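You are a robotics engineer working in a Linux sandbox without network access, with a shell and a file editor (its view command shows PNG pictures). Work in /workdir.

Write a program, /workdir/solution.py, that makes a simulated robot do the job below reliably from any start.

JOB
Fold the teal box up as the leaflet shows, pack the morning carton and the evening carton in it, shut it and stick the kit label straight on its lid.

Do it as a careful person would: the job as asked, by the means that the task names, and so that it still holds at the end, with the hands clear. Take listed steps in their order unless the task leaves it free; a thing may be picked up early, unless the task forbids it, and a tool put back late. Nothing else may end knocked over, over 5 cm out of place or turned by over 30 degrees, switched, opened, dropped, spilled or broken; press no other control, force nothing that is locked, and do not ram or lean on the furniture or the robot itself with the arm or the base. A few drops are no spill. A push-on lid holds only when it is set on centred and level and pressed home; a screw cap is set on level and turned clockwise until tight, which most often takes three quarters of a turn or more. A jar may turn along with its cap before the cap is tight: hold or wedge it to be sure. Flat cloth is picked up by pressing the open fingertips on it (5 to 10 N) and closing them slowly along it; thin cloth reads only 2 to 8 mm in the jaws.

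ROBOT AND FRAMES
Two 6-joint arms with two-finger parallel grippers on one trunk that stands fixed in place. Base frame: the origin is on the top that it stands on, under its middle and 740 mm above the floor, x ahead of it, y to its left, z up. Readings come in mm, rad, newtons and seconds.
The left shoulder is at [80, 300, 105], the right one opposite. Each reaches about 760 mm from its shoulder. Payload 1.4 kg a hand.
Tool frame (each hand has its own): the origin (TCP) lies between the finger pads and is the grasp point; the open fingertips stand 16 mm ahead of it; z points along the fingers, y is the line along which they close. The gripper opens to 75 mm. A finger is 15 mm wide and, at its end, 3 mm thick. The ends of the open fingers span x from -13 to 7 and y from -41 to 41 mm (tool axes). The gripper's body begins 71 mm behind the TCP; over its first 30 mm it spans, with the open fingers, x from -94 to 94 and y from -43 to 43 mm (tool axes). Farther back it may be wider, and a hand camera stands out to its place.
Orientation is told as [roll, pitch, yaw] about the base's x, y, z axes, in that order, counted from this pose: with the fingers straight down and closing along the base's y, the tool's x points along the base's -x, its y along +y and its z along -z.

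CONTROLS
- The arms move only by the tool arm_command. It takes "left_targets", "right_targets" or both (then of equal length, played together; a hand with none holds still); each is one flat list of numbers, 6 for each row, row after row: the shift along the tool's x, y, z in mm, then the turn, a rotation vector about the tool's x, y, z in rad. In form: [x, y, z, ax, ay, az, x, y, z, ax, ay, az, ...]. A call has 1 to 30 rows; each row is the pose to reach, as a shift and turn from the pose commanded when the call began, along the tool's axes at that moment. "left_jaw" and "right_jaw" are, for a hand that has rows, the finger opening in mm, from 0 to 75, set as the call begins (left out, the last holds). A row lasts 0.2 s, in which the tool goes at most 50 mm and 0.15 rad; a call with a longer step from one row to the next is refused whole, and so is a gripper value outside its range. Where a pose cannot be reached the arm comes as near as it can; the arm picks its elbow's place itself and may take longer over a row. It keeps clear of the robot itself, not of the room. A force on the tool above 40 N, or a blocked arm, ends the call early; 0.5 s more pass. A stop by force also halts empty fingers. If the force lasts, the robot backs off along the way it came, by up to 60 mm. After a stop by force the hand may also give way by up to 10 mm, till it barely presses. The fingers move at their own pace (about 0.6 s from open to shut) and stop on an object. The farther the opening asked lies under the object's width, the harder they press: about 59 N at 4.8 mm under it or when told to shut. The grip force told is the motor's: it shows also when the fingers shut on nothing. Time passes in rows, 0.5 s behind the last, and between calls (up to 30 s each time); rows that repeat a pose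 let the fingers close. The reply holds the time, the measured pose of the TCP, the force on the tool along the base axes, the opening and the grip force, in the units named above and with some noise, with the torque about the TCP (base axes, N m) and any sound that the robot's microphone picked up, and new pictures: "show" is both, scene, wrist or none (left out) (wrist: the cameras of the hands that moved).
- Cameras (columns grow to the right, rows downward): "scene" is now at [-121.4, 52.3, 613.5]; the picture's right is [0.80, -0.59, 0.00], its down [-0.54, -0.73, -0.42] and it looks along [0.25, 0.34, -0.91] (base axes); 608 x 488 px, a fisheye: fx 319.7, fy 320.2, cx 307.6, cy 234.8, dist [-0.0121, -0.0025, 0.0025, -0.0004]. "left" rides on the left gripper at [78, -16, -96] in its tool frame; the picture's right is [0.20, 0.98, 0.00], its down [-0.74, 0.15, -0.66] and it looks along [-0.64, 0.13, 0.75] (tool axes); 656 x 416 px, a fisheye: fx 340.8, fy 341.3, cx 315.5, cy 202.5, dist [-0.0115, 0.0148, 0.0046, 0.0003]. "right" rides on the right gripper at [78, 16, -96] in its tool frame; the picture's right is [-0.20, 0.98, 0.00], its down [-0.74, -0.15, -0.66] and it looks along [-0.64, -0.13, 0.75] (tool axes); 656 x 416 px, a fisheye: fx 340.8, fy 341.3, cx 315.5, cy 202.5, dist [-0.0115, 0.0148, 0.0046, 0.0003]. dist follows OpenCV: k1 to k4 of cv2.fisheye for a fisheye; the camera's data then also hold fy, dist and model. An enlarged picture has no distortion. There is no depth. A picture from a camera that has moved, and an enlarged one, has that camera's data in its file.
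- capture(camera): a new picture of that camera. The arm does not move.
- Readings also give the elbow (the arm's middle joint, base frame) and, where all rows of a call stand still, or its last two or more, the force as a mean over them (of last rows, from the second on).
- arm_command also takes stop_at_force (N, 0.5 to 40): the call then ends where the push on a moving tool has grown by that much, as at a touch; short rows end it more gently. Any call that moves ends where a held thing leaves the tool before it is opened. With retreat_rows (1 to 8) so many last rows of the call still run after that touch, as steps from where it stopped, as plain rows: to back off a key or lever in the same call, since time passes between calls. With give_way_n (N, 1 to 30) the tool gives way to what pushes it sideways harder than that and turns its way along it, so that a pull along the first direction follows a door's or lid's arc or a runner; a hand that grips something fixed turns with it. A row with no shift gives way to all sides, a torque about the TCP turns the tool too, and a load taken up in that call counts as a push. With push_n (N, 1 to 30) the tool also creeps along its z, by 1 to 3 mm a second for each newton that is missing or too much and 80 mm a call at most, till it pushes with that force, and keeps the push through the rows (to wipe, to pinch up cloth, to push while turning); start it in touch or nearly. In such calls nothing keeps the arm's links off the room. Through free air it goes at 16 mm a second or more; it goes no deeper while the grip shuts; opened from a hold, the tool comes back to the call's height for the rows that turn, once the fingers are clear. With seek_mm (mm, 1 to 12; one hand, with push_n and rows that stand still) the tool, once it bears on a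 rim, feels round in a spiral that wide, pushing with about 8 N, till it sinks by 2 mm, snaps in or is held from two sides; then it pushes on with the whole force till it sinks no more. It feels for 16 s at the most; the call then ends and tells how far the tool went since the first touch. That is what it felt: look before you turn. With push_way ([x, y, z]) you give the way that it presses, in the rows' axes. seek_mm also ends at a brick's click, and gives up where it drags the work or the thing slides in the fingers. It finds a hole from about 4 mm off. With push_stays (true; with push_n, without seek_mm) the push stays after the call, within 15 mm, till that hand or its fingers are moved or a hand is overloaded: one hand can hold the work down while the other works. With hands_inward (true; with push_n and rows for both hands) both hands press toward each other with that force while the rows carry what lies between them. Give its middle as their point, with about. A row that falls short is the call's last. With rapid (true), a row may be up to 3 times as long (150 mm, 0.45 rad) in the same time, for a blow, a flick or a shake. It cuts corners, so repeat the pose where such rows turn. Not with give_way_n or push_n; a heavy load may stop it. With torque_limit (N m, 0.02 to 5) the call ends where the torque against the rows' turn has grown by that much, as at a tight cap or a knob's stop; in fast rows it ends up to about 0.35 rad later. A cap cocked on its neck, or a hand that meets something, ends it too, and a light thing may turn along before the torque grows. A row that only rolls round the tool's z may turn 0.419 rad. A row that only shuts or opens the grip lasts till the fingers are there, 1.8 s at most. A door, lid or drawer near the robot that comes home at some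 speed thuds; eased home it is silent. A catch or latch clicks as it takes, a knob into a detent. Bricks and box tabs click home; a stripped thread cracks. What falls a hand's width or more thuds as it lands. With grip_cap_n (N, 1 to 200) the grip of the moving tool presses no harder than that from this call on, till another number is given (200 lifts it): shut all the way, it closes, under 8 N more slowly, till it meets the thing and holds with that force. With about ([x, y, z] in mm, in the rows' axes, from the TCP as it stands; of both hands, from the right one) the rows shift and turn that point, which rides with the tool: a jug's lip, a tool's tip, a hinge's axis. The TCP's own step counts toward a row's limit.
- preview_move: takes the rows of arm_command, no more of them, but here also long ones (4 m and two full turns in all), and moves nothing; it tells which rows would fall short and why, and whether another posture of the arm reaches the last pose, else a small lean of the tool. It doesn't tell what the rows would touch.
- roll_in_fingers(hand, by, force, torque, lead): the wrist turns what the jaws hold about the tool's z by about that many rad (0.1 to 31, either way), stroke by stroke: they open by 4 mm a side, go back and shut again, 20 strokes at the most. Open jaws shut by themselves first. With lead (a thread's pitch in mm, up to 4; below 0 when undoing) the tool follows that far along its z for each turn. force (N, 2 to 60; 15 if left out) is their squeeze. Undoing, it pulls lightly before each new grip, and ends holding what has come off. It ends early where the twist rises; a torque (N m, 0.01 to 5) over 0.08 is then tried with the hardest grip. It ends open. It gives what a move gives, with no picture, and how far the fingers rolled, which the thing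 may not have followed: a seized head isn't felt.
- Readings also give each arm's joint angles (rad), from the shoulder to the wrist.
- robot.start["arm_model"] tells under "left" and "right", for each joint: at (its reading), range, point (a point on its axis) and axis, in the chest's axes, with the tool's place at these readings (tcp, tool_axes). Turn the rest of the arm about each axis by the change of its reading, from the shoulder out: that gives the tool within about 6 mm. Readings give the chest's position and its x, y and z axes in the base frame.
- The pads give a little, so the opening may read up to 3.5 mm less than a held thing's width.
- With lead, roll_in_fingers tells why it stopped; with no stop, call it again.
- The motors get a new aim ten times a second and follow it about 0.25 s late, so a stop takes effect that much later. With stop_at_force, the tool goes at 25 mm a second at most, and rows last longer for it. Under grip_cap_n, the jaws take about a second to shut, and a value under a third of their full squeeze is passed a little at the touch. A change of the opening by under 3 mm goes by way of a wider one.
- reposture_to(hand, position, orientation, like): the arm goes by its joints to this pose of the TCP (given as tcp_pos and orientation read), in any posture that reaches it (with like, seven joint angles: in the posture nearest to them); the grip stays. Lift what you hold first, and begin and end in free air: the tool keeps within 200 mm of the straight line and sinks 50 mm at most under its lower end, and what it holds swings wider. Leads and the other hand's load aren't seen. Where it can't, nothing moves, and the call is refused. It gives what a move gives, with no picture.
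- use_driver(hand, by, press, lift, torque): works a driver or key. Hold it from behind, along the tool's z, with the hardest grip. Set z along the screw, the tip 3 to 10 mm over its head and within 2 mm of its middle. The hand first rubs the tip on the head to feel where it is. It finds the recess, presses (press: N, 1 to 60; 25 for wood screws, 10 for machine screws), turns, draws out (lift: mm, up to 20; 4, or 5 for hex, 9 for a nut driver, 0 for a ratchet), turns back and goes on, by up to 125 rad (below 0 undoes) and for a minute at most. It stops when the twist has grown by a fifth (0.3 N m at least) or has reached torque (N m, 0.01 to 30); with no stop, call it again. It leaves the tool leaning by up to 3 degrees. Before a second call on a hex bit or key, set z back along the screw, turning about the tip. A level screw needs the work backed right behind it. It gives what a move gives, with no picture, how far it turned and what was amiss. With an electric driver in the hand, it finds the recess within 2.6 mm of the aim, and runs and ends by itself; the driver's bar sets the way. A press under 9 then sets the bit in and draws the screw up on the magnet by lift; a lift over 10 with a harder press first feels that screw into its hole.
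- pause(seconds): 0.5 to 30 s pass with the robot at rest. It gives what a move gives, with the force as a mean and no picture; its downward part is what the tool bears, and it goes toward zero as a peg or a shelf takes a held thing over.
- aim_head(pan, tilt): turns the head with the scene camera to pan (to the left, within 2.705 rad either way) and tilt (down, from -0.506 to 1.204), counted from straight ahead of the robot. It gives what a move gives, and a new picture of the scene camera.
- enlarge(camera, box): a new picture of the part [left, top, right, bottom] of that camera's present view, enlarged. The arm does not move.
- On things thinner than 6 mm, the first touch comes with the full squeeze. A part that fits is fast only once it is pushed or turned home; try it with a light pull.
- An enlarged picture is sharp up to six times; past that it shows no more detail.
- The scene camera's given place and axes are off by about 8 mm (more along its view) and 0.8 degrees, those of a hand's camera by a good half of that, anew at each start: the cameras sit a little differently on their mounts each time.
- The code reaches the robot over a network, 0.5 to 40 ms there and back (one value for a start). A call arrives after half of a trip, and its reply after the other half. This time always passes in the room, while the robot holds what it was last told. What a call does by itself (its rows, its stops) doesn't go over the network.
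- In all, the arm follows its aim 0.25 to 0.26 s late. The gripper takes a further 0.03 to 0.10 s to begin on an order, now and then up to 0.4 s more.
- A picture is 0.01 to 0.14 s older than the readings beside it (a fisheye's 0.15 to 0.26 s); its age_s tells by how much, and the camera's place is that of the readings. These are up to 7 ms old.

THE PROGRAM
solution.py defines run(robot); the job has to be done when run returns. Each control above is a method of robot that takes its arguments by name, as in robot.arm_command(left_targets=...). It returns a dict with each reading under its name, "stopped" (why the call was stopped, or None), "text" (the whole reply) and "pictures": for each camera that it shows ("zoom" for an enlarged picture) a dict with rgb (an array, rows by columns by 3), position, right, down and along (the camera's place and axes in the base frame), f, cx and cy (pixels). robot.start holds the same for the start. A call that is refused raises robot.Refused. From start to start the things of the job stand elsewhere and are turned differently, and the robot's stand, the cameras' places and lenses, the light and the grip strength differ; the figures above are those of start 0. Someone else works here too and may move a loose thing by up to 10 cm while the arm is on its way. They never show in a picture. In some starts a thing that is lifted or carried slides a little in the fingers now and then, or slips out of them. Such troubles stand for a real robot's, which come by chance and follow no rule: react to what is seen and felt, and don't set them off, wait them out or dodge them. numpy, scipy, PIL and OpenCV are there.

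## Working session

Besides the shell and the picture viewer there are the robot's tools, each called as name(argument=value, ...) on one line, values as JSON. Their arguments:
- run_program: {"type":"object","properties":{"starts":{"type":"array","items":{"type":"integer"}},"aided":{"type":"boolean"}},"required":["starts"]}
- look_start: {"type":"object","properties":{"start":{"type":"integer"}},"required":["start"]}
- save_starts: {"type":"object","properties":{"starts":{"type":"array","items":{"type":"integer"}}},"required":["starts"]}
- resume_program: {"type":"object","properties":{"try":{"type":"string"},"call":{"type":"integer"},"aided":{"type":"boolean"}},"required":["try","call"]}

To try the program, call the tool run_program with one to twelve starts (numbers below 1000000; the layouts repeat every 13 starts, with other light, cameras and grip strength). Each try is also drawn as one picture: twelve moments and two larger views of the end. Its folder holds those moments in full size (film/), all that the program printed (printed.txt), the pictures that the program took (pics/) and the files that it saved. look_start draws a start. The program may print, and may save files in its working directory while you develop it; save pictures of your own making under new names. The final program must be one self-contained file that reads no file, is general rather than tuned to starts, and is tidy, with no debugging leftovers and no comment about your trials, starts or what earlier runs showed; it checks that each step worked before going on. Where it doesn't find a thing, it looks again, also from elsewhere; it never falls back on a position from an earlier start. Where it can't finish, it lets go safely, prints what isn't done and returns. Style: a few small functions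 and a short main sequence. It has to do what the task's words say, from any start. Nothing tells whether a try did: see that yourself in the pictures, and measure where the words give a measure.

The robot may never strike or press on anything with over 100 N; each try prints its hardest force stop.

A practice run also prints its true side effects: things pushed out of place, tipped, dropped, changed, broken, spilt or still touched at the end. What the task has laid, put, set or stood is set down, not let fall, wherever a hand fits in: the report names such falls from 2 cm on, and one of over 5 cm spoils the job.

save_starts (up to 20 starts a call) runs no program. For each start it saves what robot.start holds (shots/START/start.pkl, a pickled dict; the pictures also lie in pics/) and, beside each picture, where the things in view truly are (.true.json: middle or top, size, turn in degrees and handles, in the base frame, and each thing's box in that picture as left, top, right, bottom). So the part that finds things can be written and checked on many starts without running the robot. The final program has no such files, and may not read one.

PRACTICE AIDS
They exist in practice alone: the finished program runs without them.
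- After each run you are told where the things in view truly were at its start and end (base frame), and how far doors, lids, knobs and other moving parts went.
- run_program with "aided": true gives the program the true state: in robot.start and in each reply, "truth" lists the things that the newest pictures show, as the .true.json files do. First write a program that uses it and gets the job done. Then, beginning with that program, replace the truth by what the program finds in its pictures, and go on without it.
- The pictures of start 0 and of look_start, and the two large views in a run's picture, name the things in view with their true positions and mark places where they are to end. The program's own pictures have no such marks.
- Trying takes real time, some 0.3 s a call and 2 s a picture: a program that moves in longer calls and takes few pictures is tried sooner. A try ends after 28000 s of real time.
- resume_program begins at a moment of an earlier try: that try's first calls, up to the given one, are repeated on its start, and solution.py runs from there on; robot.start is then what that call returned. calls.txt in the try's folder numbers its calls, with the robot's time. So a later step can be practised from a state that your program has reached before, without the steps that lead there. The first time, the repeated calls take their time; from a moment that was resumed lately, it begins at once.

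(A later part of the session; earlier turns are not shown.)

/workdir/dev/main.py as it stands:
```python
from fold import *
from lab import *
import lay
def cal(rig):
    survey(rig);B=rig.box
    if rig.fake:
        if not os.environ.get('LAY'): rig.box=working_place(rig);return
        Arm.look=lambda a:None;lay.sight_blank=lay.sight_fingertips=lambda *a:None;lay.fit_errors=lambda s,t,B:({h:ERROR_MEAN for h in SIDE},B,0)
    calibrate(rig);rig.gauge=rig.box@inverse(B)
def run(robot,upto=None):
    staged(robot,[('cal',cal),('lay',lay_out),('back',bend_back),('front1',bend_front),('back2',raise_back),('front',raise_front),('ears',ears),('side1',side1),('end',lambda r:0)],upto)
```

View /workdir/pics/m.png

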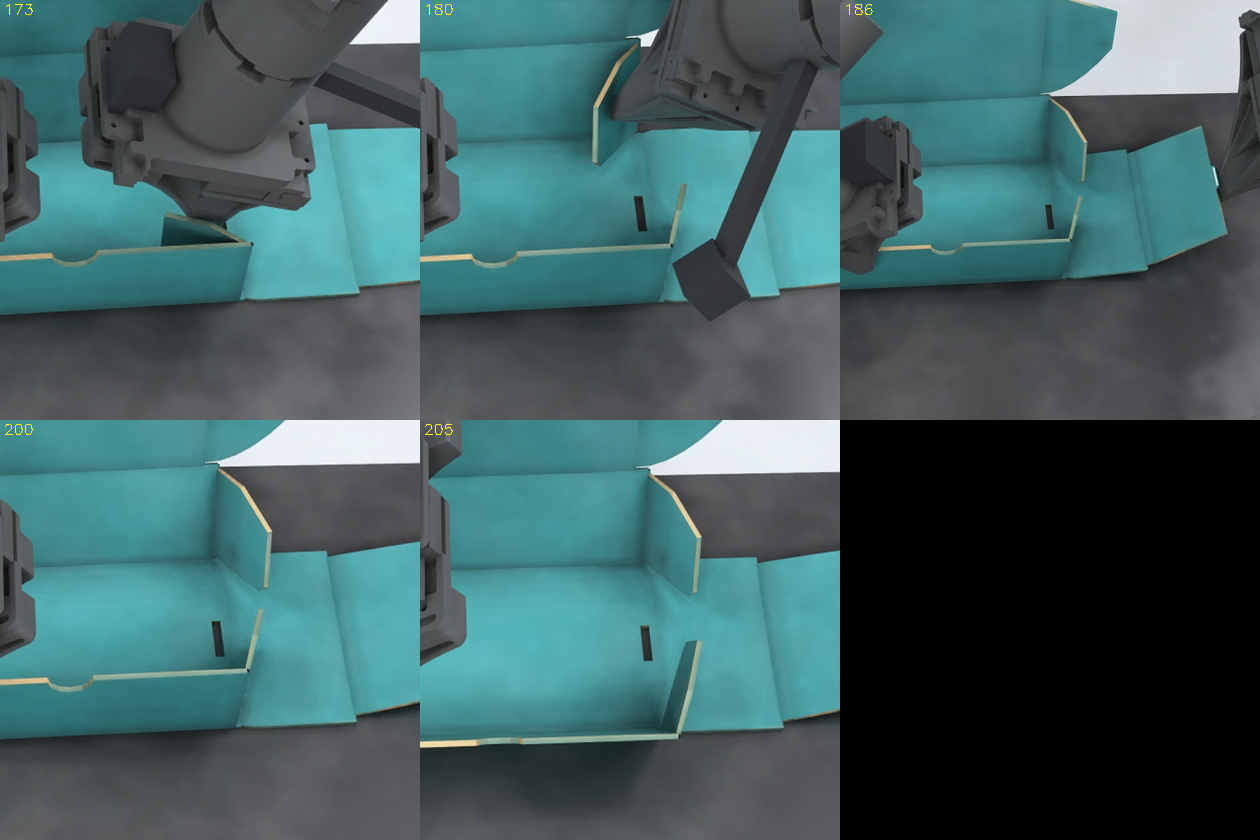

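```bash
cd /workdir; wc -l dev/*.py; cat solution.py
```

```text
   40 dev/ana.py
   69 dev/box.py
   55 dev/cal.py
   72 dev/fake.py
  240 dev/fold.py
   56 dev/geo.py
  117 dev/kin.py
   71 dev/lab.py
  136 dev/lay.py
   11 dev/main.py
   26 dev/mont.py
  218 dev/rig.py
   28 dev/rig0.py
  145 dev/see.py
    6 dev/show.py
   20 dev/t1.py
   19 dev/t2.py
   15 dev/t3.py
 1344 total
import sys; sys.path.insert(0,"/workdir/dev")
import main
def run(robot): main.run(robot,"end")
```

```bash
cd /workdir/dev; cat rig.py; cat box.py
```

```text
from cal import *

FRICTION = np.array([0.003, 0.0105, 0.010, 0.005, 0.007, 0.006])
STIFFNESS = np.array([80.0, 80.0, 80.0, 10.0, 10.0, 10.0])
PARKED = np.array([-0.3, -0.3, 1.75, 1.1, 1.57, 0.0])
UPRIGHT = aim([0, 0, 0], [0, 0, -1], [0, -1, 0])
TIP, CORNER = (0.5, 0.0, 16.0), (5.8, 0.0, 16.0)
# Balls that cover fingers, wrist, camera, gripper and arm: link, middle and radius.
BALLS = [(4, (-18, 0, -28), 26), (3, (0, 0, 0), 44), (2, (74, 0, 62), 44), (2, (15, 0, 20), 50), (4, (87, -18, -108), 21),
         (4, (-44, 0, -115), 36), *((4, (x, y, -74), 29) for x in (-77, -11) for y in (-25, 25)),
         *((1, (x, 0, 60), 40) for x in (60, 105, 150, 195)), (1, (0, 0, 0), 55), (0, (0, 0, 205), 42)]


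class Trouble(Exception):
    pass


def balls(hand, q, jaw=None):
    """The balls' middles and radii; given the jaw's opening, with two more round the fingertips."""
    frames, tips = links(hand, q), [] if jaw is None else [(4, (-3, s * jaw / 2, 3), 14) for s in (1, -1)]
    return np.array([[*carry(frames[i], np.multiply(c, [1, SIDE[hand], 1])), r] for i, c, r in BALLS + tips])


def gap(a, b):
    return (np.linalg.norm(a[:, None, :3] - b[:, :3], axis=2) - a[:, None, 3] - b[:, 3]).min()


def post_gap(a, posts):
    aside = np.linalg.norm(a[:, None, :2] - posts[:, :2], axis=2) - posts[:, 2]
    return (np.maximum(aside, a[:, None, 2] - posts[:, 3]) - a[:, None, 3]).min()


class Arm:
    """One arm, led through stations: true poses, each with the force that the fingertips are to exert there."""

    def __init__(self, rig, hand):
        self.rig, self.hand, self.side, self.errors = rig, hand, -SIDE[hand], ERROR_MEAN
        self.hear(rig.state)
        self.restart(self.read, lost=True)

    def restart(self, sent, lost):
        self.sent, self.wanted, self.lost = sent, joints(self.hand, sent), lost
        self.drag, self.push = np.zeros(6), np.zeros(3)

    def hear(self, state):
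        self.read = rpy_pose(state[self.hand + "_tcp_pos"], state[self.hand + "_orientation"])
        self.q, self.width = joints(self.hand, self.read), state[self.hand + "_gripper_width"]

    @property
    def other(self):
        return self.rig.arms["left" if self.hand == "right" else "right"]

    @property
    def strain(self):
        return joints(self.hand, self.sent) - FRICTION * self.drag - self.q

    @property
    def pose(self):
        torques = gravity_torques(self.hand, self.q) - (STIFFNESS * self.strain)[1:5]
        return true_pose(self.hand, self.errors, self.q, torques)

    @property
    def goal(self):
        return true_pose(self.hand, self.errors, self.wanted)

    @property
    def felt(self):
        """The force that the fingertips exert, told by how far the soft joints give way."""
        levers = 1e-3 * jacobian(self.hand, self.q, carry(self.read, TIP))[:3] / (STIFFNESS * FRICTION)
        return np.linalg.lstsq(levers.T, self.strain / FRICTION, rcond=None)[0]

    def at(self, where, stance, point=TIP, push=(0, 0, 0), box=None):
        """A station in the box's frame, mirrored so that x points to this hand's own side.

        The stance gives in degrees the hand's lean outward, its lean to the front and its spin from the front outward.
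        """
        mirror, (out, front, spin) = np.array([self.side, 1, 1]), np.radians(stance)
        T = shift(*mirror * where) @ turn("y", self.side * out) @ turn("x", front) @ turn("z", self.side * spin)
        box = self.rig.box if box is None else box
        return box @ T @ UPRIGHT @ shift(*-mirror[[1, 0, 2]] * point), box[:3, :3] @ (mirror * push)

    def where(self, point=TIP, pose=None):
        mirror = np.array([self.side, 1, 1])
        return mirror * carry(inverse(self.rig.box) @ (self.pose if pose is None else pose), mirror[[1, 0, 2]] * point)

    def lag(self, station):
        """How far the fingers have given way sideways from a station, in the axes that stations are given in."""
        behind = (inverse(self.pose) @ station[0])[:2, 3]
        return [self.side, 1, 1] * (self.rig.box[:3, :3].T @ self.pose[:3, :2] @ behind)

    def room(self, T):
        """Millimetres by which a pose keeps clear of the joints' limits, the robot's own body and the things about."""
        return min(200 * (margin(self.hand, T) - 0.05), post_gap(balls(self.hand, joints(self.hand, T)), self.rig.posts()))

    def solve(self, T):
        q = joints(self.hand, T)
        for _ in range(4):
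            q = joints(self.hand, T @ inverse(true_pose(self.hand, self.errors, q)) @ forward(self.hand, q))
        return np.clip(q, LOW + 0.03, HIGH - 0.03)

    def rows(self, path):
        """Rows that lead by as much as the joints' friction and the force will hold the arm back."""
        begin, rows = inverse(self.sent), []
        for T, push in path:
            q = self.solve(T)
            self.drag = np.clip(self.drag + 3 * (q - self.wanted) / FRICTION, -1, 1)
            lead = 1e-3 * push @ jacobian(self.hand, q, carry(forward(self.hand, q), TIP))[:3] / STIFFNESS
            self.wanted, self.push = q, push
            self.sent = forward(self.hand, np.clip(q + lead + FRICTION * self.drag, LOW + 0.015, HIGH - 0.015))
            rows += to_row(begin @ self.sent).tolist()
        return rows

    def way(self, stations, step=25.0):
        path = [(self.goal, self.push)]
        for station in stations:
            T, push = station if isinstance(station, tuple) else (station, np.zeros(3))
            last, pushed = path[-1]
            poses = between(last, T, step, 0.085, np.linalg.norm(push - pushed) / 2.5)
            path += [(P, pushed + (push - pushed) * (i + 1) / len(poses)) for i, P in enumerate(poses)]
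        return path[1:]

    def move(self, *stations, jaw=None, step=25.0, rest=0, **options):
        path = self.way(stations, step)
        self.rig.play({self: path + path[-1:] * rest}, jaw, **options)

    def rise(self, height, **options):
        self.move(self.goal, shift(z=height) @ self.goal, **options)

    def route(self, end):
        """Joint angles by which the arm gets to the end with the most room, straight or by way of two more postures."""
        about = [balls(self.other.hand, self.other.q, self.other.width)]
        if self.rig.box is not None:
            about.append(np.pad(carry(self.rig.box, folded(self.rig.folds, RIM_PANEL, RIM_POINT)[::3]), [(0, 0), (0, 1)]))
        about, posts, chance = np.concatenate(about), self.rig.posts(), np.random.default_rng(0)

        def room(q):
            hand = balls(self.hand, q, self.width)
            reach = carry(turn("z", SIDE[self.hand] * q[0]) @ shift(-60, -300 * SIDE[self.hand]), hand[1, :3])[0]
            return min(gap(hand, about), post_gap(hand, posts), reach - 90)

        def shortfall(stops):
            way = np.concatenate([np.linspace(a, b, 3 + int(8 * np.abs(b - a).max()))[1:] for a, b in zip(stops, stops[1:])])
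            needed = np.minimum((np.abs(way[:, None] - stops[[0, -1]]).max(2) * 40 + ends).min(1), 25)
            return np.linalg.norm(np.maximum(needed - [room(q) for q in way], 0), 4)

        stops, ends = np.linspace(self.wanted, end, 4), [room(self.wanted) - 3, room(end) - 3]
        least, spare = shortfall(stops), np.array([0.1, 0.1, 0.1, 0.1, 0.5, 0.1])
        for size in np.resize([0.1, 0.2, 0.4], 300):
            if least < 3:
                break
            change = size * (chance.normal(0, 0.6, 6) + chance.uniform(0, 2, 6) * (PARKED - stops[1:3].mean(0)))
            other = stops.copy()
            other[1:3] = np.clip(stops[1:3] + chance.uniform(0, 1, (2, 1)) * change, LOW + spare, HIGH - spare)
            if (short := shortfall(other)) < least:
                stops, least = other, short
        if least > 25:
            raise Trouble(f"the {self.hand} arm finds no free way")
        return stops

    def travel(self, station, jaw=None):
        """Goes through free air to a station, joint by joint."""
        if self.lost:
            T = shift(z=5) @ self.read
            self.rig.call("reposture_to", hand=self.hand, position=T[:3, 3].tolist(), orientation=pose_rpy(T).tolist())
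            self.restart(T, lost=False)
        stops, path = self.route(self.solve(station[0] if isinstance(station, tuple) else station)), []
        for a, b in zip(stops, stops[1:]):
            fine = [forward(self.hand, q) for q in np.linspace(a, b, 13)]
            steps = np.array([to_row(inverse(A) @ B) for A, B in zip(fine, fine[1:])]).reshape(-1, 2, 3)
            n = int(12 * (np.linalg.norm(steps, axis=2) / [36, 0.095]).max()) + 2
            path += [(true_pose(self.hand, self.errors, q), np.zeros(3)) for q in np.linspace(a, b, n)[1:]]
        self.rig.play({self: path}, jaw)

    def park(self):
        self.travel(forward(self.hand, PARKED))

    def look(self):
        self.rig.call("pause", seconds=0.5)
        view = View(self.rig.robot.capture(camera=self.hand)["pictures"][self.hand])
        view.pose = self.pose @ mount(self.hand) @ from_row(self.errors[16:])
        return view


class Rig:
    """The robot, and what is known of the box and of the things about it."""

    def __init__(self, robot):
        self.robot, self.state = robot, robot.start
        self.arms = {hand: Arm(self, hand) for hand in SIDE}
        self.box, self.folds, self.things = None, {}, {}

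    def call(self, control, **arguments):
        self.state = getattr(self.robot, control)(**arguments)
        for arm in self.arms.values():
            arm.hear(self.state)
        return self.state

    def posts(self):
        """Upright cylinders round the table, the robot's fixed parts and the things: x, y, radius and height."""
        fixed = [(0, 0, 2000, 0), (60, 300, 78, 180), (60, -300, 78, 180), (0, 0, 35, 900), (0, 0, 55, 50)]
        return np.array(fixed + [(*T[:2, 3], *((80, 76) if name == "feeder" else (48, 18))) for name, T in self.things.items()])

    def play(self, paths, jaw=None, **options):
        n = max(len(path) for path in paths.values())
        for i in range(0, n, 30):
            order = dict(options)
            for arm, path in paths.items():
                order[arm.hand + "_targets"] = arm.rows((path + path[-1:] * n)[i:min(i + 30, n)])
                if jaw is not None and i == 0:
                    order[arm.hand + "_jaw"] = float(jaw)
            self.call("arm_command", **order)
            if self.state["stopped"] or "out of reach" in self.state["text"]:
                for arm in self.arms.values():
                    arm.restart(arm.read, lost=True)
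                raise Trouble(self.state["stopped"] or "a pose was out of reach")

    def together(self, stations, jaw=None, step=25.0):
        self.play({arm: arm.way(stations(arm), step) for arm in self.arms.values()}, jaw)
from kin import *

CARD = 3.0
# Panels of the flat blank: parent, direction from the crease, distance of the crease, corners counter-clockwise.
# The box's x points to its right, its y to the lid. Middle panels give their right half alone.
MIDDLE_PANELS = {
    "base": (None, (0, 1), 0, [(88.2, -51.5), (88.2, 51.5)]),
    "front": ("base", (0, -1), 51.5, [(85, -110.3), (85, -51.5)]),
    "back": ("base", (0, 1), 51.5, [(85, 51.5), (85, 110.5)]),
    "lid": ("back", (0, 1), 110.5, [(76.6, 110.5), (76.6, 210)]),
    "tuck": ("lid", (0, 1), 210, [(72.8, 210), (72.8, 242.5), (71.2, 250), (66.8, 256.4), (60.4, 260.7), (52.8, 262.3)]),
}
SIDE_PANELS = {
    "outer": ("base", 88.2, [(88.2, -53), (147.3, -53), (147.3, 53), (88.2, 53)]),
    "top": ("outer", 147.3, [(147.3, -49), (154.1, -48.6), (154.1, 48.6), (147.3, 49)]),
    "inner": ("top", 154.1, [(154.1, -48.6), (210.5, -45.7), (210.5, 45.7), (154.1, 48.6)]),
    "front ear": ("front", 85, [(85, -108), (107, -106.7), (131.1, -92.5), (131.1, -58.5), (127.5, -54.8), (85, -54.8)]),
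    "back ear": ("back", 85, [(85, 54.8), (127.5, 54.8), (131.1, 58.5), (131.1, 92.5), (107, 106.7), (85, 108)]),
    "wing": ("lid", 76.6, [(76.6, 112.5), (84, 113.3), (92, 117), (102, 124), (111, 133), (120, 144), (127, 155.3),
                           (127, 186), (76.6, 203.5)]),
}


def list_panels():
    panels = {name: (parent, way, at, half + [(-x, y) for x, y in half[::-1]])
              for name, (parent, way, at, half) in MIDDLE_PANELS.items()}
    for side, s in (("right", 1), ("left", -1)):
        for name, (parent, at, corners) in SIDE_PANELS.items():
            parent = f"{side} {parent}" if parent in SIDE_PANELS else parent
            panels[f"{side} {name}"] = (parent, (s, 0), at, [(s * x, y) for x, y in corners[::s]])
    return panels


def list_rims(step=5.0):
    """Points along all panels' edges: the panel's number, the point and the edge's direction."""
    rims = []
    for number, (*_, corners) in enumerate(PANELS.values()):
        ring = np.c_[corners, np.zeros(len(corners))]
        for a, b in zip(ring, np.roll(ring, -1, 0)):
            n = max(1, int(np.linalg.norm(b - a) / step))
            rims += [(number, a + t * (b - a), unit(b - a) * (t > 0)) for t in np.r_[0, (np.arange(n) + 0.5) / n]]
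    return [np.array(column) for column in zip(*rims)]


PANELS = list_panels()
RIM_PANEL, RIM_POINT, RIM_WAY = list_rims()


def panel_frames(folds):
    """Where each panel's flat coordinates have gone, given the creases' angles in degrees."""
    frames = {}
    for name, (parent, (dx, dy), at, _) in PANELS.items():
        crease, angle = shift(dx * at, dy * at, CARD / 2), np.radians(folds.get(name, 0))
        bend = turn("x", dy * angle) if dy else turn("y", -dx * angle)
        frames[name] = frames.get(parent, np.eye(4)) @ crease @ bend @ inverse(crease)
    return frames


def folded(folds, panels, points):
    frames = np.array(list(panel_frames(folds).values()))[panels]
    return np.einsum("nij,nj->ni", frames[:, :3, :3], points) + frames[:, :3, 3]


def place(x, y, yaw):
    return shift(x, y) @ turn("z", yaw)


def place_of(T):
    return np.array([T[0, 3], T[1, 3], np.arctan2(T[1, 0], T[0, 0])])
```

```bash
cd /workdir/dev; cat fold.py; cat main.py; cat lab.py; cat use.sh
```

```text
from lay import *
from lab import zoom, head, thing, tplace, angles  # dev

X, Y, Z = np.eye(3)
OPEN = 75.0


def locate(rig):
    if not rig.fake:
        head(rig)
        rig.box = rig.gauge @ tplace(thing(rig.state))
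        rig.folds.update({k: v for k, v in angles(rig.state).items() if abs(v) > 3})
    note(rig, "located", box=True)


def ray(flat, up, angle):
    """The direction of a panel that has turned by so many degrees from flat toward up."""
    return np.cos(np.radians(angle)) * flat + np.sin(np.radians(angle)) * up


def hold(arm, spot, force, stance=(35, 0, 90), brace=(0, 0), height=45):
    """Presses the card onto the table with the shut fingers, braced against the other hand's push."""
    def at(z, push=(0, 0, 0)):
        return arm.at((*spot, z), stance, CORNER, push)

    arm.travel(at(height), jaw=1)
    arm.move(at(20), at(12), at(7), at(CARD), at(CARD, -force * Z), at(CARD, (*brace, -force)))
    note(arm.rig, "hold", arm, point=CORNER)  # dev


def poke(arm, hinge, flat, length, stance, finger, lift, push, top):
    """Bends a panel up from the table: one open finger presses against its cut edge and takes it along by friction."""
    point = (CORNER[0], finger * OPEN / 2, CORNER[2])

    def at(angle, shifted=(0, 0, 0), force=(0, 0, 0)):
        return arm.at(hinge + length * ray(flat, Z, angle) + shifted, stance, point, force)

    def lifting(angle, share=1):
        force = lift * min(1, angle / 10) * ray(flat, Z, angle + 90) - push * ray(flat, Z, angle)
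        return at(angle, bitten, share * force)

    arm.travel(at(0, 7 * flat + 40 * Z), jaw=OPEN)
    for _ in range(3):
        arm.move(*[at(0, 7 * flat + z * Z) for z in (20, 10, 5, 2)], at(0, 7 * flat, -Z), at(0, 4 * flat, -Z - flat),
                 at(0, flat, -Z - 2 * flat), at(0, force=-1.5 * Z - push * flat), rest=1)
        bitten = arm.where(point, true_pose(arm.hand, arm.errors, arm.q)) - hinge - length * flat
        note(arm.rig, "bite", arm, point=point)  # dev
        arm.move(*[lifting(angle) for angle in np.r_[0:6:1.5, 6:top + 1:3]])
        stuck = np.dot(arm.felt, arm.push) > 0.6 * np.dot(arm.push, arm.push)
        note(arm.rig, f"lifted {stuck}", arm, point=point)  # dev
        arm.move(*[lifting(top * (0.4 + 0.6 * share), share) for share in (0.8, 0.6, 0.4, 0.2, 0)], at(0.4 * top, 9 * flat))
        if stuck:
            arm.rise(25)
            return 0.6 * (top - 10)
    raise Trouble("the finger slips off the card's edge")


def sweep(arm, panel, along, length, stance, force, top, depth=13):
    """Folds a bent panel over: the shut fingers reach behind its edge and follow its arc, making up for their lag."""
    folds, (_, (dx, dy), distance, _) = arm.rig.folds, PANELS[panel]
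    flat, start, lag = np.array([abs(dx), dy, 0]), folds.get(panel, 0), np.zeros(3)
    hinge = distance * flat + along * (X if dy else Y) + CARD / 2 * Z

    def at(angle, force=0, shifted=(0, 0, 0)):
        upright = max(angle, 90)
        where = hinge + length * ray(flat, Z, angle) - depth * ray(flat, Z, upright) - 4 * ray(flat, Z, upright + 90)
        way = ray(flat, Z, angle + 90) - 1.5 * max(0, np.cos(np.radians(angle))) ** 2 * ray(flat, Z, angle)
        return arm.at(where + shifted, stance(angle), CORNER, force * way)

    arm.travel(at(start, shifted=10 * flat + 35 * Z), jaw=1)
    arm.move(at(start, shifted=10 * flat), at(start), step=12)
    for angles in np.array_split(np.linspace(start + 5, top, 16), 4):
        arm.move(*[at(angle, force * min(1, (angle - start) / 25), lag) for angle in angles], step=12)
        lag = np.clip(lag + arm.lag(at(angles[-1])), -15, 15)
        folds[panel] = angles[-1]  # dev
        note(arm.rig, f"swept {angles[-1]:.0f} {lag}", arm, point=CORNER)  # dev
    zoom(arm.rig)  # dev
    folds[panel] = 0.57 * (top - 10)
    arm.move(*[at(np.interp(share, [0, 1], [folds[panel] - 10, top]), share * force) for share in np.linspace(1, 0, 9)], step=16)
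    arm.rise(35)
    note(arm.rig, "released")  # dev


def hinged(point, axis, angle):
    return shift(*point) @ turn(axis, np.radians(angle)) @ shift(*np.negative(point))


def bend_back(rig):
    worker, holder = rig.arms["right"], rig.arms["left"]
    hold(holder, (10, -10), 12, brace=(0, 1))
    hinge = np.array([95, 51.5, 0])
    if carry(rig.box, [0, 197, 0])[0] < rig.edge + 20:
        rig.folds["back"] = poke(worker, hinge, Y, 145.5, (20, -3.5, 90), -1, 1, 4, 27)
    sweep(worker, "back", 95, 145.5, lambda a: (35, -10 + 0.3 * a, 90), 1.1, 85, 18)
    holder.rise(30)
    holder.park()
    locate(rig)


def bend_front(rig):
    """Tips the box onto its back, takes the front wall that then stands in the air and folds it against the table."""
    arm, back = rig.arms["right"], rig.folds["back"]

    def on_lid(angle, above=0):
        return arm.at((40, 51.5, 5 + above) + 85 * ray(Y, Z, angle), (25, 0, 90), CORNER)

    def on_wall(tilt, slope, above=0, box=rig.box):
        box = box @ hinged((0, 51.5, 0), "x", -tilt) @ hinged((0, -51.5, 1.5), "x", tilt + 90 - slope)
        return arm.at((30, -51.5, 34 + above), (30, 0, 90), CORNER, box=box)

    arm.travel(on_lid(back, 30), jaw=1)
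    arm.move(*[on_lid(angle) for angle in np.linspace(back + 10, 12, 10)], step=12)
    note(rig, "tipped", arm)  # dev
    arm.move(on_lid(12, 130), on_wall(back, back + 17, 50), jaw=60)
    zoom(rig)  # dev
    arm.move(on_wall(back, back + 17), step=12)
    arm.move(on_wall(back, back + 17), jaw=0, rest=5, grip_cap_n=30)
    note(rig, "pinched", arm)  # dev
    zoom(rig)  # dev
    arm.move(*[on_wall(share * back, 100 + share * (back - 83)) for share in np.linspace(1, 0, 14)], rest=1)
    note(rig, "lowered", arm)  # dev
    zoom(rig)  # dev
    arm.move(on_wall(0, 75))
    arm.move(on_wall(0, 75), jaw=40, rest=2)
    arm.move(on_wall(0, 75, 50))
    rig.folds["front"] = 54
    locate(rig)


def raise_back(rig):
    worker, holder = rig.arms["right"], rig.arms["left"]
    hold(holder, (120, 0), 13, (40, 0, 0), height=30)
    sweep(worker, "back", 100, 144, lambda a: (38, 8, 90), 1.3, 142, 20)
    holder.rise(40)
    locate(rig)


def raise_front(rig):
    worker, holder = rig.arms["right"], rig.arms["left"]
    hold(holder, (40, 12), 12, (35, 12, 90), (0, -1))
    sweep(worker, "front", 45, 58.8, lambda a: (35, 15 - 0.1 * a, 90), 3.8, 162)
    holder.rise(70)
    locate(rig)


def on_front(arm, slope=91, above=0, lifted=0, force=0):
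    box = shift(z=lifted) @ arm.rig.box @ hinged((0, -51.5, 1.5), "x", 90 - slope)
    return arm.at((62, -51.5, 32 + above), (33, 0, 90), CORNER, -force * Z, box)


def grip_front(arm):
    """Takes the front wall between the fingers, sets it upright and presses it onto the table."""
    slope = min(arm.rig.folds["front"] + 10, 90)
    arm.travel(on_front(arm, slope, 50), jaw=50)
    arm.move(on_front(arm, slope), step=14)
    arm.move(on_front(arm, slope), jaw=0, rest=5, grip_cap_n=40)
    arm.move(on_front(arm), on_front(arm, force=8))
    arm.rig.folds["front"] = 90
    note(arm.rig, "gripped", arm, point=CORNER)  # dev


def fold_ear(arm, wall, stance, top=140):
    s, lag = PANELS[wall][1][1], np.zeros(3)
    hinge = np.array([85, s * 51.5, 34])
    leaning = hinged((0, s * 51.5, 1.5), "x", s * (arm.rig.folds[wall] - 90))

    def at(angle, force=0, shifted=(0, 0, 0)):
        way = ray(X, -s * Y, angle + 90)
        return arm.at(carry(leaning, hinge + 34 * ray(X, -s * Y, angle) - 8 * way) + shifted, stance, TIP, force * way)

    arm.travel(at(-15, shifted=30 * X + 25 * Z), jaw=1)
    arm.move(at(-15, shifted=25 * X), at(-15), step=14)
    for angles in np.array_split(np.linspace(0, top, 12), 3):
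        arm.move(*[at(angle, 1.3, lag) for angle in angles])
        lag = np.clip(lag + arm.lag(at(angles[-1])), -8, 8)
        arm.rig.folds[f"{arm.hand} {wall} ear"] = angles[-1]  # dev
        note(arm.rig, f"ear {angles[-1]:.0f}", arm)  # dev
    zoom(arm.rig, (arm.side * 80, 0, 30), 50)  # dev
    arm.rig.folds[f"{arm.hand} {wall} ear"] = 70
    arm.move(*[at(angle) for angle in (120, 100, 80, 60)], at(60, shifted=20 * X + 35 * Z))
    note(arm.rig, "released")  # dev


def ears(rig):
    worker, holder = rig.arms["right"], rig.arms["left"]
    worker.park()
    grip_front(holder)
    locate(rig)
    fold_ear(worker, "front", (21, 0, 90))
    fold_ear(worker, "back", (35, 28, 0))


def roll_side(arm, holder):
    """Raises the outer side wall, rolls the inner one over it and pinches the two together till the tab clicks home."""
    def rising(angle, force=0, shifted=(0, 0, 0)):
        where = (88.2, -12, 1.5) + 104 * ray(X, Z, angle) + shifted
        return arm.at(where, (np.interp(angle, [20, 90], [30, 10]), angle / 6, 0), TIP, force * ray(X, Z, angle + 90))

    def rolling(angle, force=0, jaw=0):
        where = (85, -8, 60) + 40 * ray(X, Z, angle) - 5 * ray(X, Z, angle + 90)
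        return arm.at(where, (np.interp(angle, [90, 200], [10, 0]), 15, 0), (0.5, jaw / 2, 16), force * ray(X, Z, angle + 90))

    rig, side = arm.rig, arm.hand
    arm.travel(rising(3, shifted=32 * X + 50 * Z), jaw=1)
    holder.move(on_front(holder), on_front(holder, lifted=45), step=12)
    arm.move(rising(3, shifted=32 * X), rising(3), step=14)
    note(rig, "under", arm)  # dev
    rig.together(lambda a: [rising(20, 0.7)] if a is arm else [on_front(holder), on_front(holder, force=8)], step=9)
    note(rig, "down", arm, holder)  # dev
    zoom(rig, (arm.side * 80, 0, 30), 70)  # dev
    for angles in ((30, 40, 50, 60), (70, 80, 88, 96)):
        arm.move(*[rising(angle, 1) for angle in angles])
        rig.folds[side + " outer"] = min(angles[-1], 90)  # dev
        note(rig, f"rising {angles[-1]}", arm)  # dev
    arm.move(rolling(110, 2), rolling(125, 2, 25), rolling(135, 2, 50), rolling(145, 2, 70), jaw=70)
    note(rig, "opened", arm, point=(0.5, 35, 16))  # dev
    for angles in ((155, 170, 185, 200), (215, 225, 235), (245, 255, 262)):
        arm.move(*[rolling(angle, 2.2, 70) for angle in angles])
        rig.folds[side + " top"] = rig.folds[side + " inner"] = angles[-1] / 2 - 45  # dev
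        note(rig, f"rolling {angles[-1]}", arm, point=(0.5, 35, 16))  # dev
    for jaw in (55, 40, 25):
        arm.move(rolling(262, 2.2, jaw), jaw=jaw)
    note(rig, "closing", arm)  # dev
    arm.move(arm.at((84.8, -8, 20), (0, 15, 0)), jaw=0, rest=5, grip_cap_n=25)
    note(rig, "pinched", arm, holder)  # dev
    arm.move(arm.at((84.8, -8, 20), (0, 15, 0)), jaw=40, rest=2)
    note(rig, "opened", arm)  # dev
    arm.rise(60)


def side1(rig):
    worker, holder = rig.arms["right"], rig.arms["left"]
    roll_side(worker, holder)
    worker.park()
    zoom(rig, (80, 0, 30), 50)  # dev
    holder.move(on_front(holder))
    holder.move(on_front(holder), jaw=60, rest=2)
    holder.move(on_front(holder, above=50))
    locate(rig)
    zoom(rig, (80, 0, 30), 50)  # dev
from fold import *
from lab import *
import lay
def cal(rig):
    survey(rig);B=rig.box
    if rig.fake:
        if not os.environ.get('LAY'): rig.box=working_place(rig);return
        Arm.look=lambda a:None;lay.sight_blank=lay.sight_fingertips=lambda *a:None;lay.fit_errors=lambda s,t,B:({h:ERROR_MEAN for h in SIDE},B,0)
    calibrate(rig);rig.gauge=rig.box@inverse(B)
def run(robot,upto=None):
    staged(robot,[('cal',cal),('lay',lay_out),('back',bend_back),('front1',bend_front),('back2',raise_back),('front',raise_front),('ears',ears),('side1',side1),('end',lambda r:0)],upto)
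"""development helpers"""
import pickle, os, re, numpy as np
from rig import *
from rig0 import Rec
np.set_printoptions(precision=1,suppress=True,linewidth=200)
LONG={'front wall':'front','back wall':'back','tuck flap':'tuck','outer wall':'outer','wall top':'top','inner wall':'inner','lid wing':'wing'}
def pname(n):
    n=n.replace('teal box ','')
    for a,b in LONG.items(): n=n.replace(a,b)
    return n
def short(n): return n if n in ('lid','tuck') else n[0].upper() if ' ' not in n else n[0]+''.join(w[0] for w in n.split()[1:]).upper()
def angles(r): return {pname(t['name']):t['now'] for t in r.get('truth',[]) if 'now' in t and t['name'].startswith('teal')}
def thing(r,name='teal box'): return ([t for t in r.get('truth',[]) if t['name']==name]+[None])[0]
def tplace(t): return place(*t['centre'][:2],np.radians(t['yaw']))
def tline(r):
    b=thing(r)
    return (f"box{[int(v) for v in b['centre']]}{b['yaw']:.0f}/{b['tilt']} ".replace(', ',',') if b else '')+' '.join(f'{short(k)}{v:.0f}' for k,v in sorted(angles(r).items()) if abs(v)>1.5)
def fmt(v): return '('+' '.join(f'{x:.1f}' for x in v)+')'
NO=lambda:int(re.search(r'start(\d+)',os.getcwd()).group(1))
def note(rig,tag,*arms,point=TIP,box=False):
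    o=''
    for a in arms:
        m=np.array([a.side,1,1]);I=inverse(rig.box);w=a.where(point)
        o+=f'{a.hand[0]}:{fmt(w)} e{fmt(w-m*carry(I@a.goal,m[[1,0,2]]*point))} F{fmt(m*(I[:3,:3]@a.felt))} w{a.width:.1f} '
    if box: o+=f'B{fmt(place_of(rig.box)*[1,1,57.3])} '+' '.join(f'{short(k)}{v:.0f}' for k,v in sorted(rig.folds.items()))+' |'
    print(f'[{rig.robot.n}]',tag,o,tline(rig.state),*rig.robot.__dict__.pop('heard',[]),file=rig.out,flush=True)
    if hasattr(rig.robot,'report'): rig.robot.report(tag)
EDGE=[350,305,320,320,0,315,0,300,315,322,367,0,320]
def survey(rig):
    import json
    no=NO()%13;T={t['name']:t for t in json.load(open(f'/workdir/shots/{no}/pics/000_scene.true.json'))['things']}
    LAB={4:(243,-424,-94),11:(185,-477,-90)};MORE={6:{},9:{}}
    lab=tplace(T['kit label']) if 'kit label' in T else place(*LAB[no][:2],np.radians(LAB[no][2]))
    rig.things={'feeder':lab@shift(y=40),**{n:tplace(T[n+' carton']) for n in ('morning','evening') if n+' carton' in T}}
    rig.edge,rig.wall_ahead,rig.wall_behind=(EDGE[no],2000,-135) if EDGE[no] else (600,405,-2000)
    if rig.box is None:
        rig.box=tplace(T['teal box'])
        for a in rig.arms.values(): a.park()
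    if not rig.fake:
        head(rig);rig.box=getattr(rig,'gauge',np.eye(4))@tplace(thing(rig.state))
    note(rig,'survey',box=True)
def head(rig): rig.scene=View(rig.call('aim_head',pan=float(np.arctan2(rig.box[1,3],400)),tilt=1.05)['pictures']['scene'])
def zoom(rig,p=(0,0,30),half=90):
    if rig.fake: return
    u,v=rig.scene.pixels(carry(rig.box,p));u=np.clip(u,half,608-half);v=np.clip(v,half,488-half)
    return View(rig.robot.enlarge(camera='scene',box=[int(u-half),int(v-half),int(u+half),int(v+half)])['pictures']['zoom'])
class Lab(Rig):
    def __init__(s,robot):
        s.fake=hasattr(type(robot),'report')
        super().__init__(robot if s.fake else Rec(robot)); s.out=open('out.txt','w');s.stage=0
        if s.fake: robot.rig=s
        if robot.start['clock']>0.5:
            d=pickle.load(open(f'/workdir/dev/saves/{NO()}_{robot.start["clock"]:.1f}.pkl','rb'));s.robot.n=d.pop('n')
            for h,a in d.pop('arms').items(): s.arms[h].__dict__.update(a);s.arms[h].hear(robot.start)
            s.__dict__.update(d)
    def save(s,name):
        if s.fake: return
        d={k:v for k,v in s.__dict__.items() if k not in ('robot','state','arms','out')};d['n']=s.robot.n
        d['arms']={h:{k:v for k,v in a.__dict__.items() if k!='rig'} for h,a in s.arms.items()}
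        pickle.dump(d,open(f'{s.state["clock"]:.1f}.save','wb'));print(f'=== call {s.robot.n} t={s.state["clock"]} next: {name}',file=s.out,flush=True)
def staged(robot,stages,upto=None):
    rig=Lab(robot);names=[n for n,_ in stages];first=names.index(rig.stage) if rig.stage else 0
    if rig.fake: stages=[s for s in stages if s[0] not in os.environ.get('SKIP','').split(',')]
    for name,f in stages[first:]:
        rig.stage=name;rig.save(name)
        if name==upto: break
        try: f(rig)
        except Exception as e:
            if rig.fake: raise
            import traceback;print('FAILED',repr(e)[:200],[f'{t.name}:{t.lineno}' for t in traceback.extract_tb(e.__traceback__)[1:]],file=rig.out,flush=True);note(rig,'then',*rig.arms.values());break
    return rig
#!/bin/sh
# use.sh MOD [UPTO]: points solution.py at dev/MOD.py and gathers the saved stages
printf 'import sys; sys.path.insert(0,"/workdir/dev")\nimport %s\ndef run(robot): %s.run(robot,"%s")\n' $1 $1 $2 > /workdir/solution.py
for f in /workdir/runs/*/*.save; do [ -f $f ] && cp -u $f /workdir/dev/saves/$(echo $f | sed 's/.*start\([0-9]*\)[^/]*\/\(.*\).save/\1_\2.pkl/'); done; true
```

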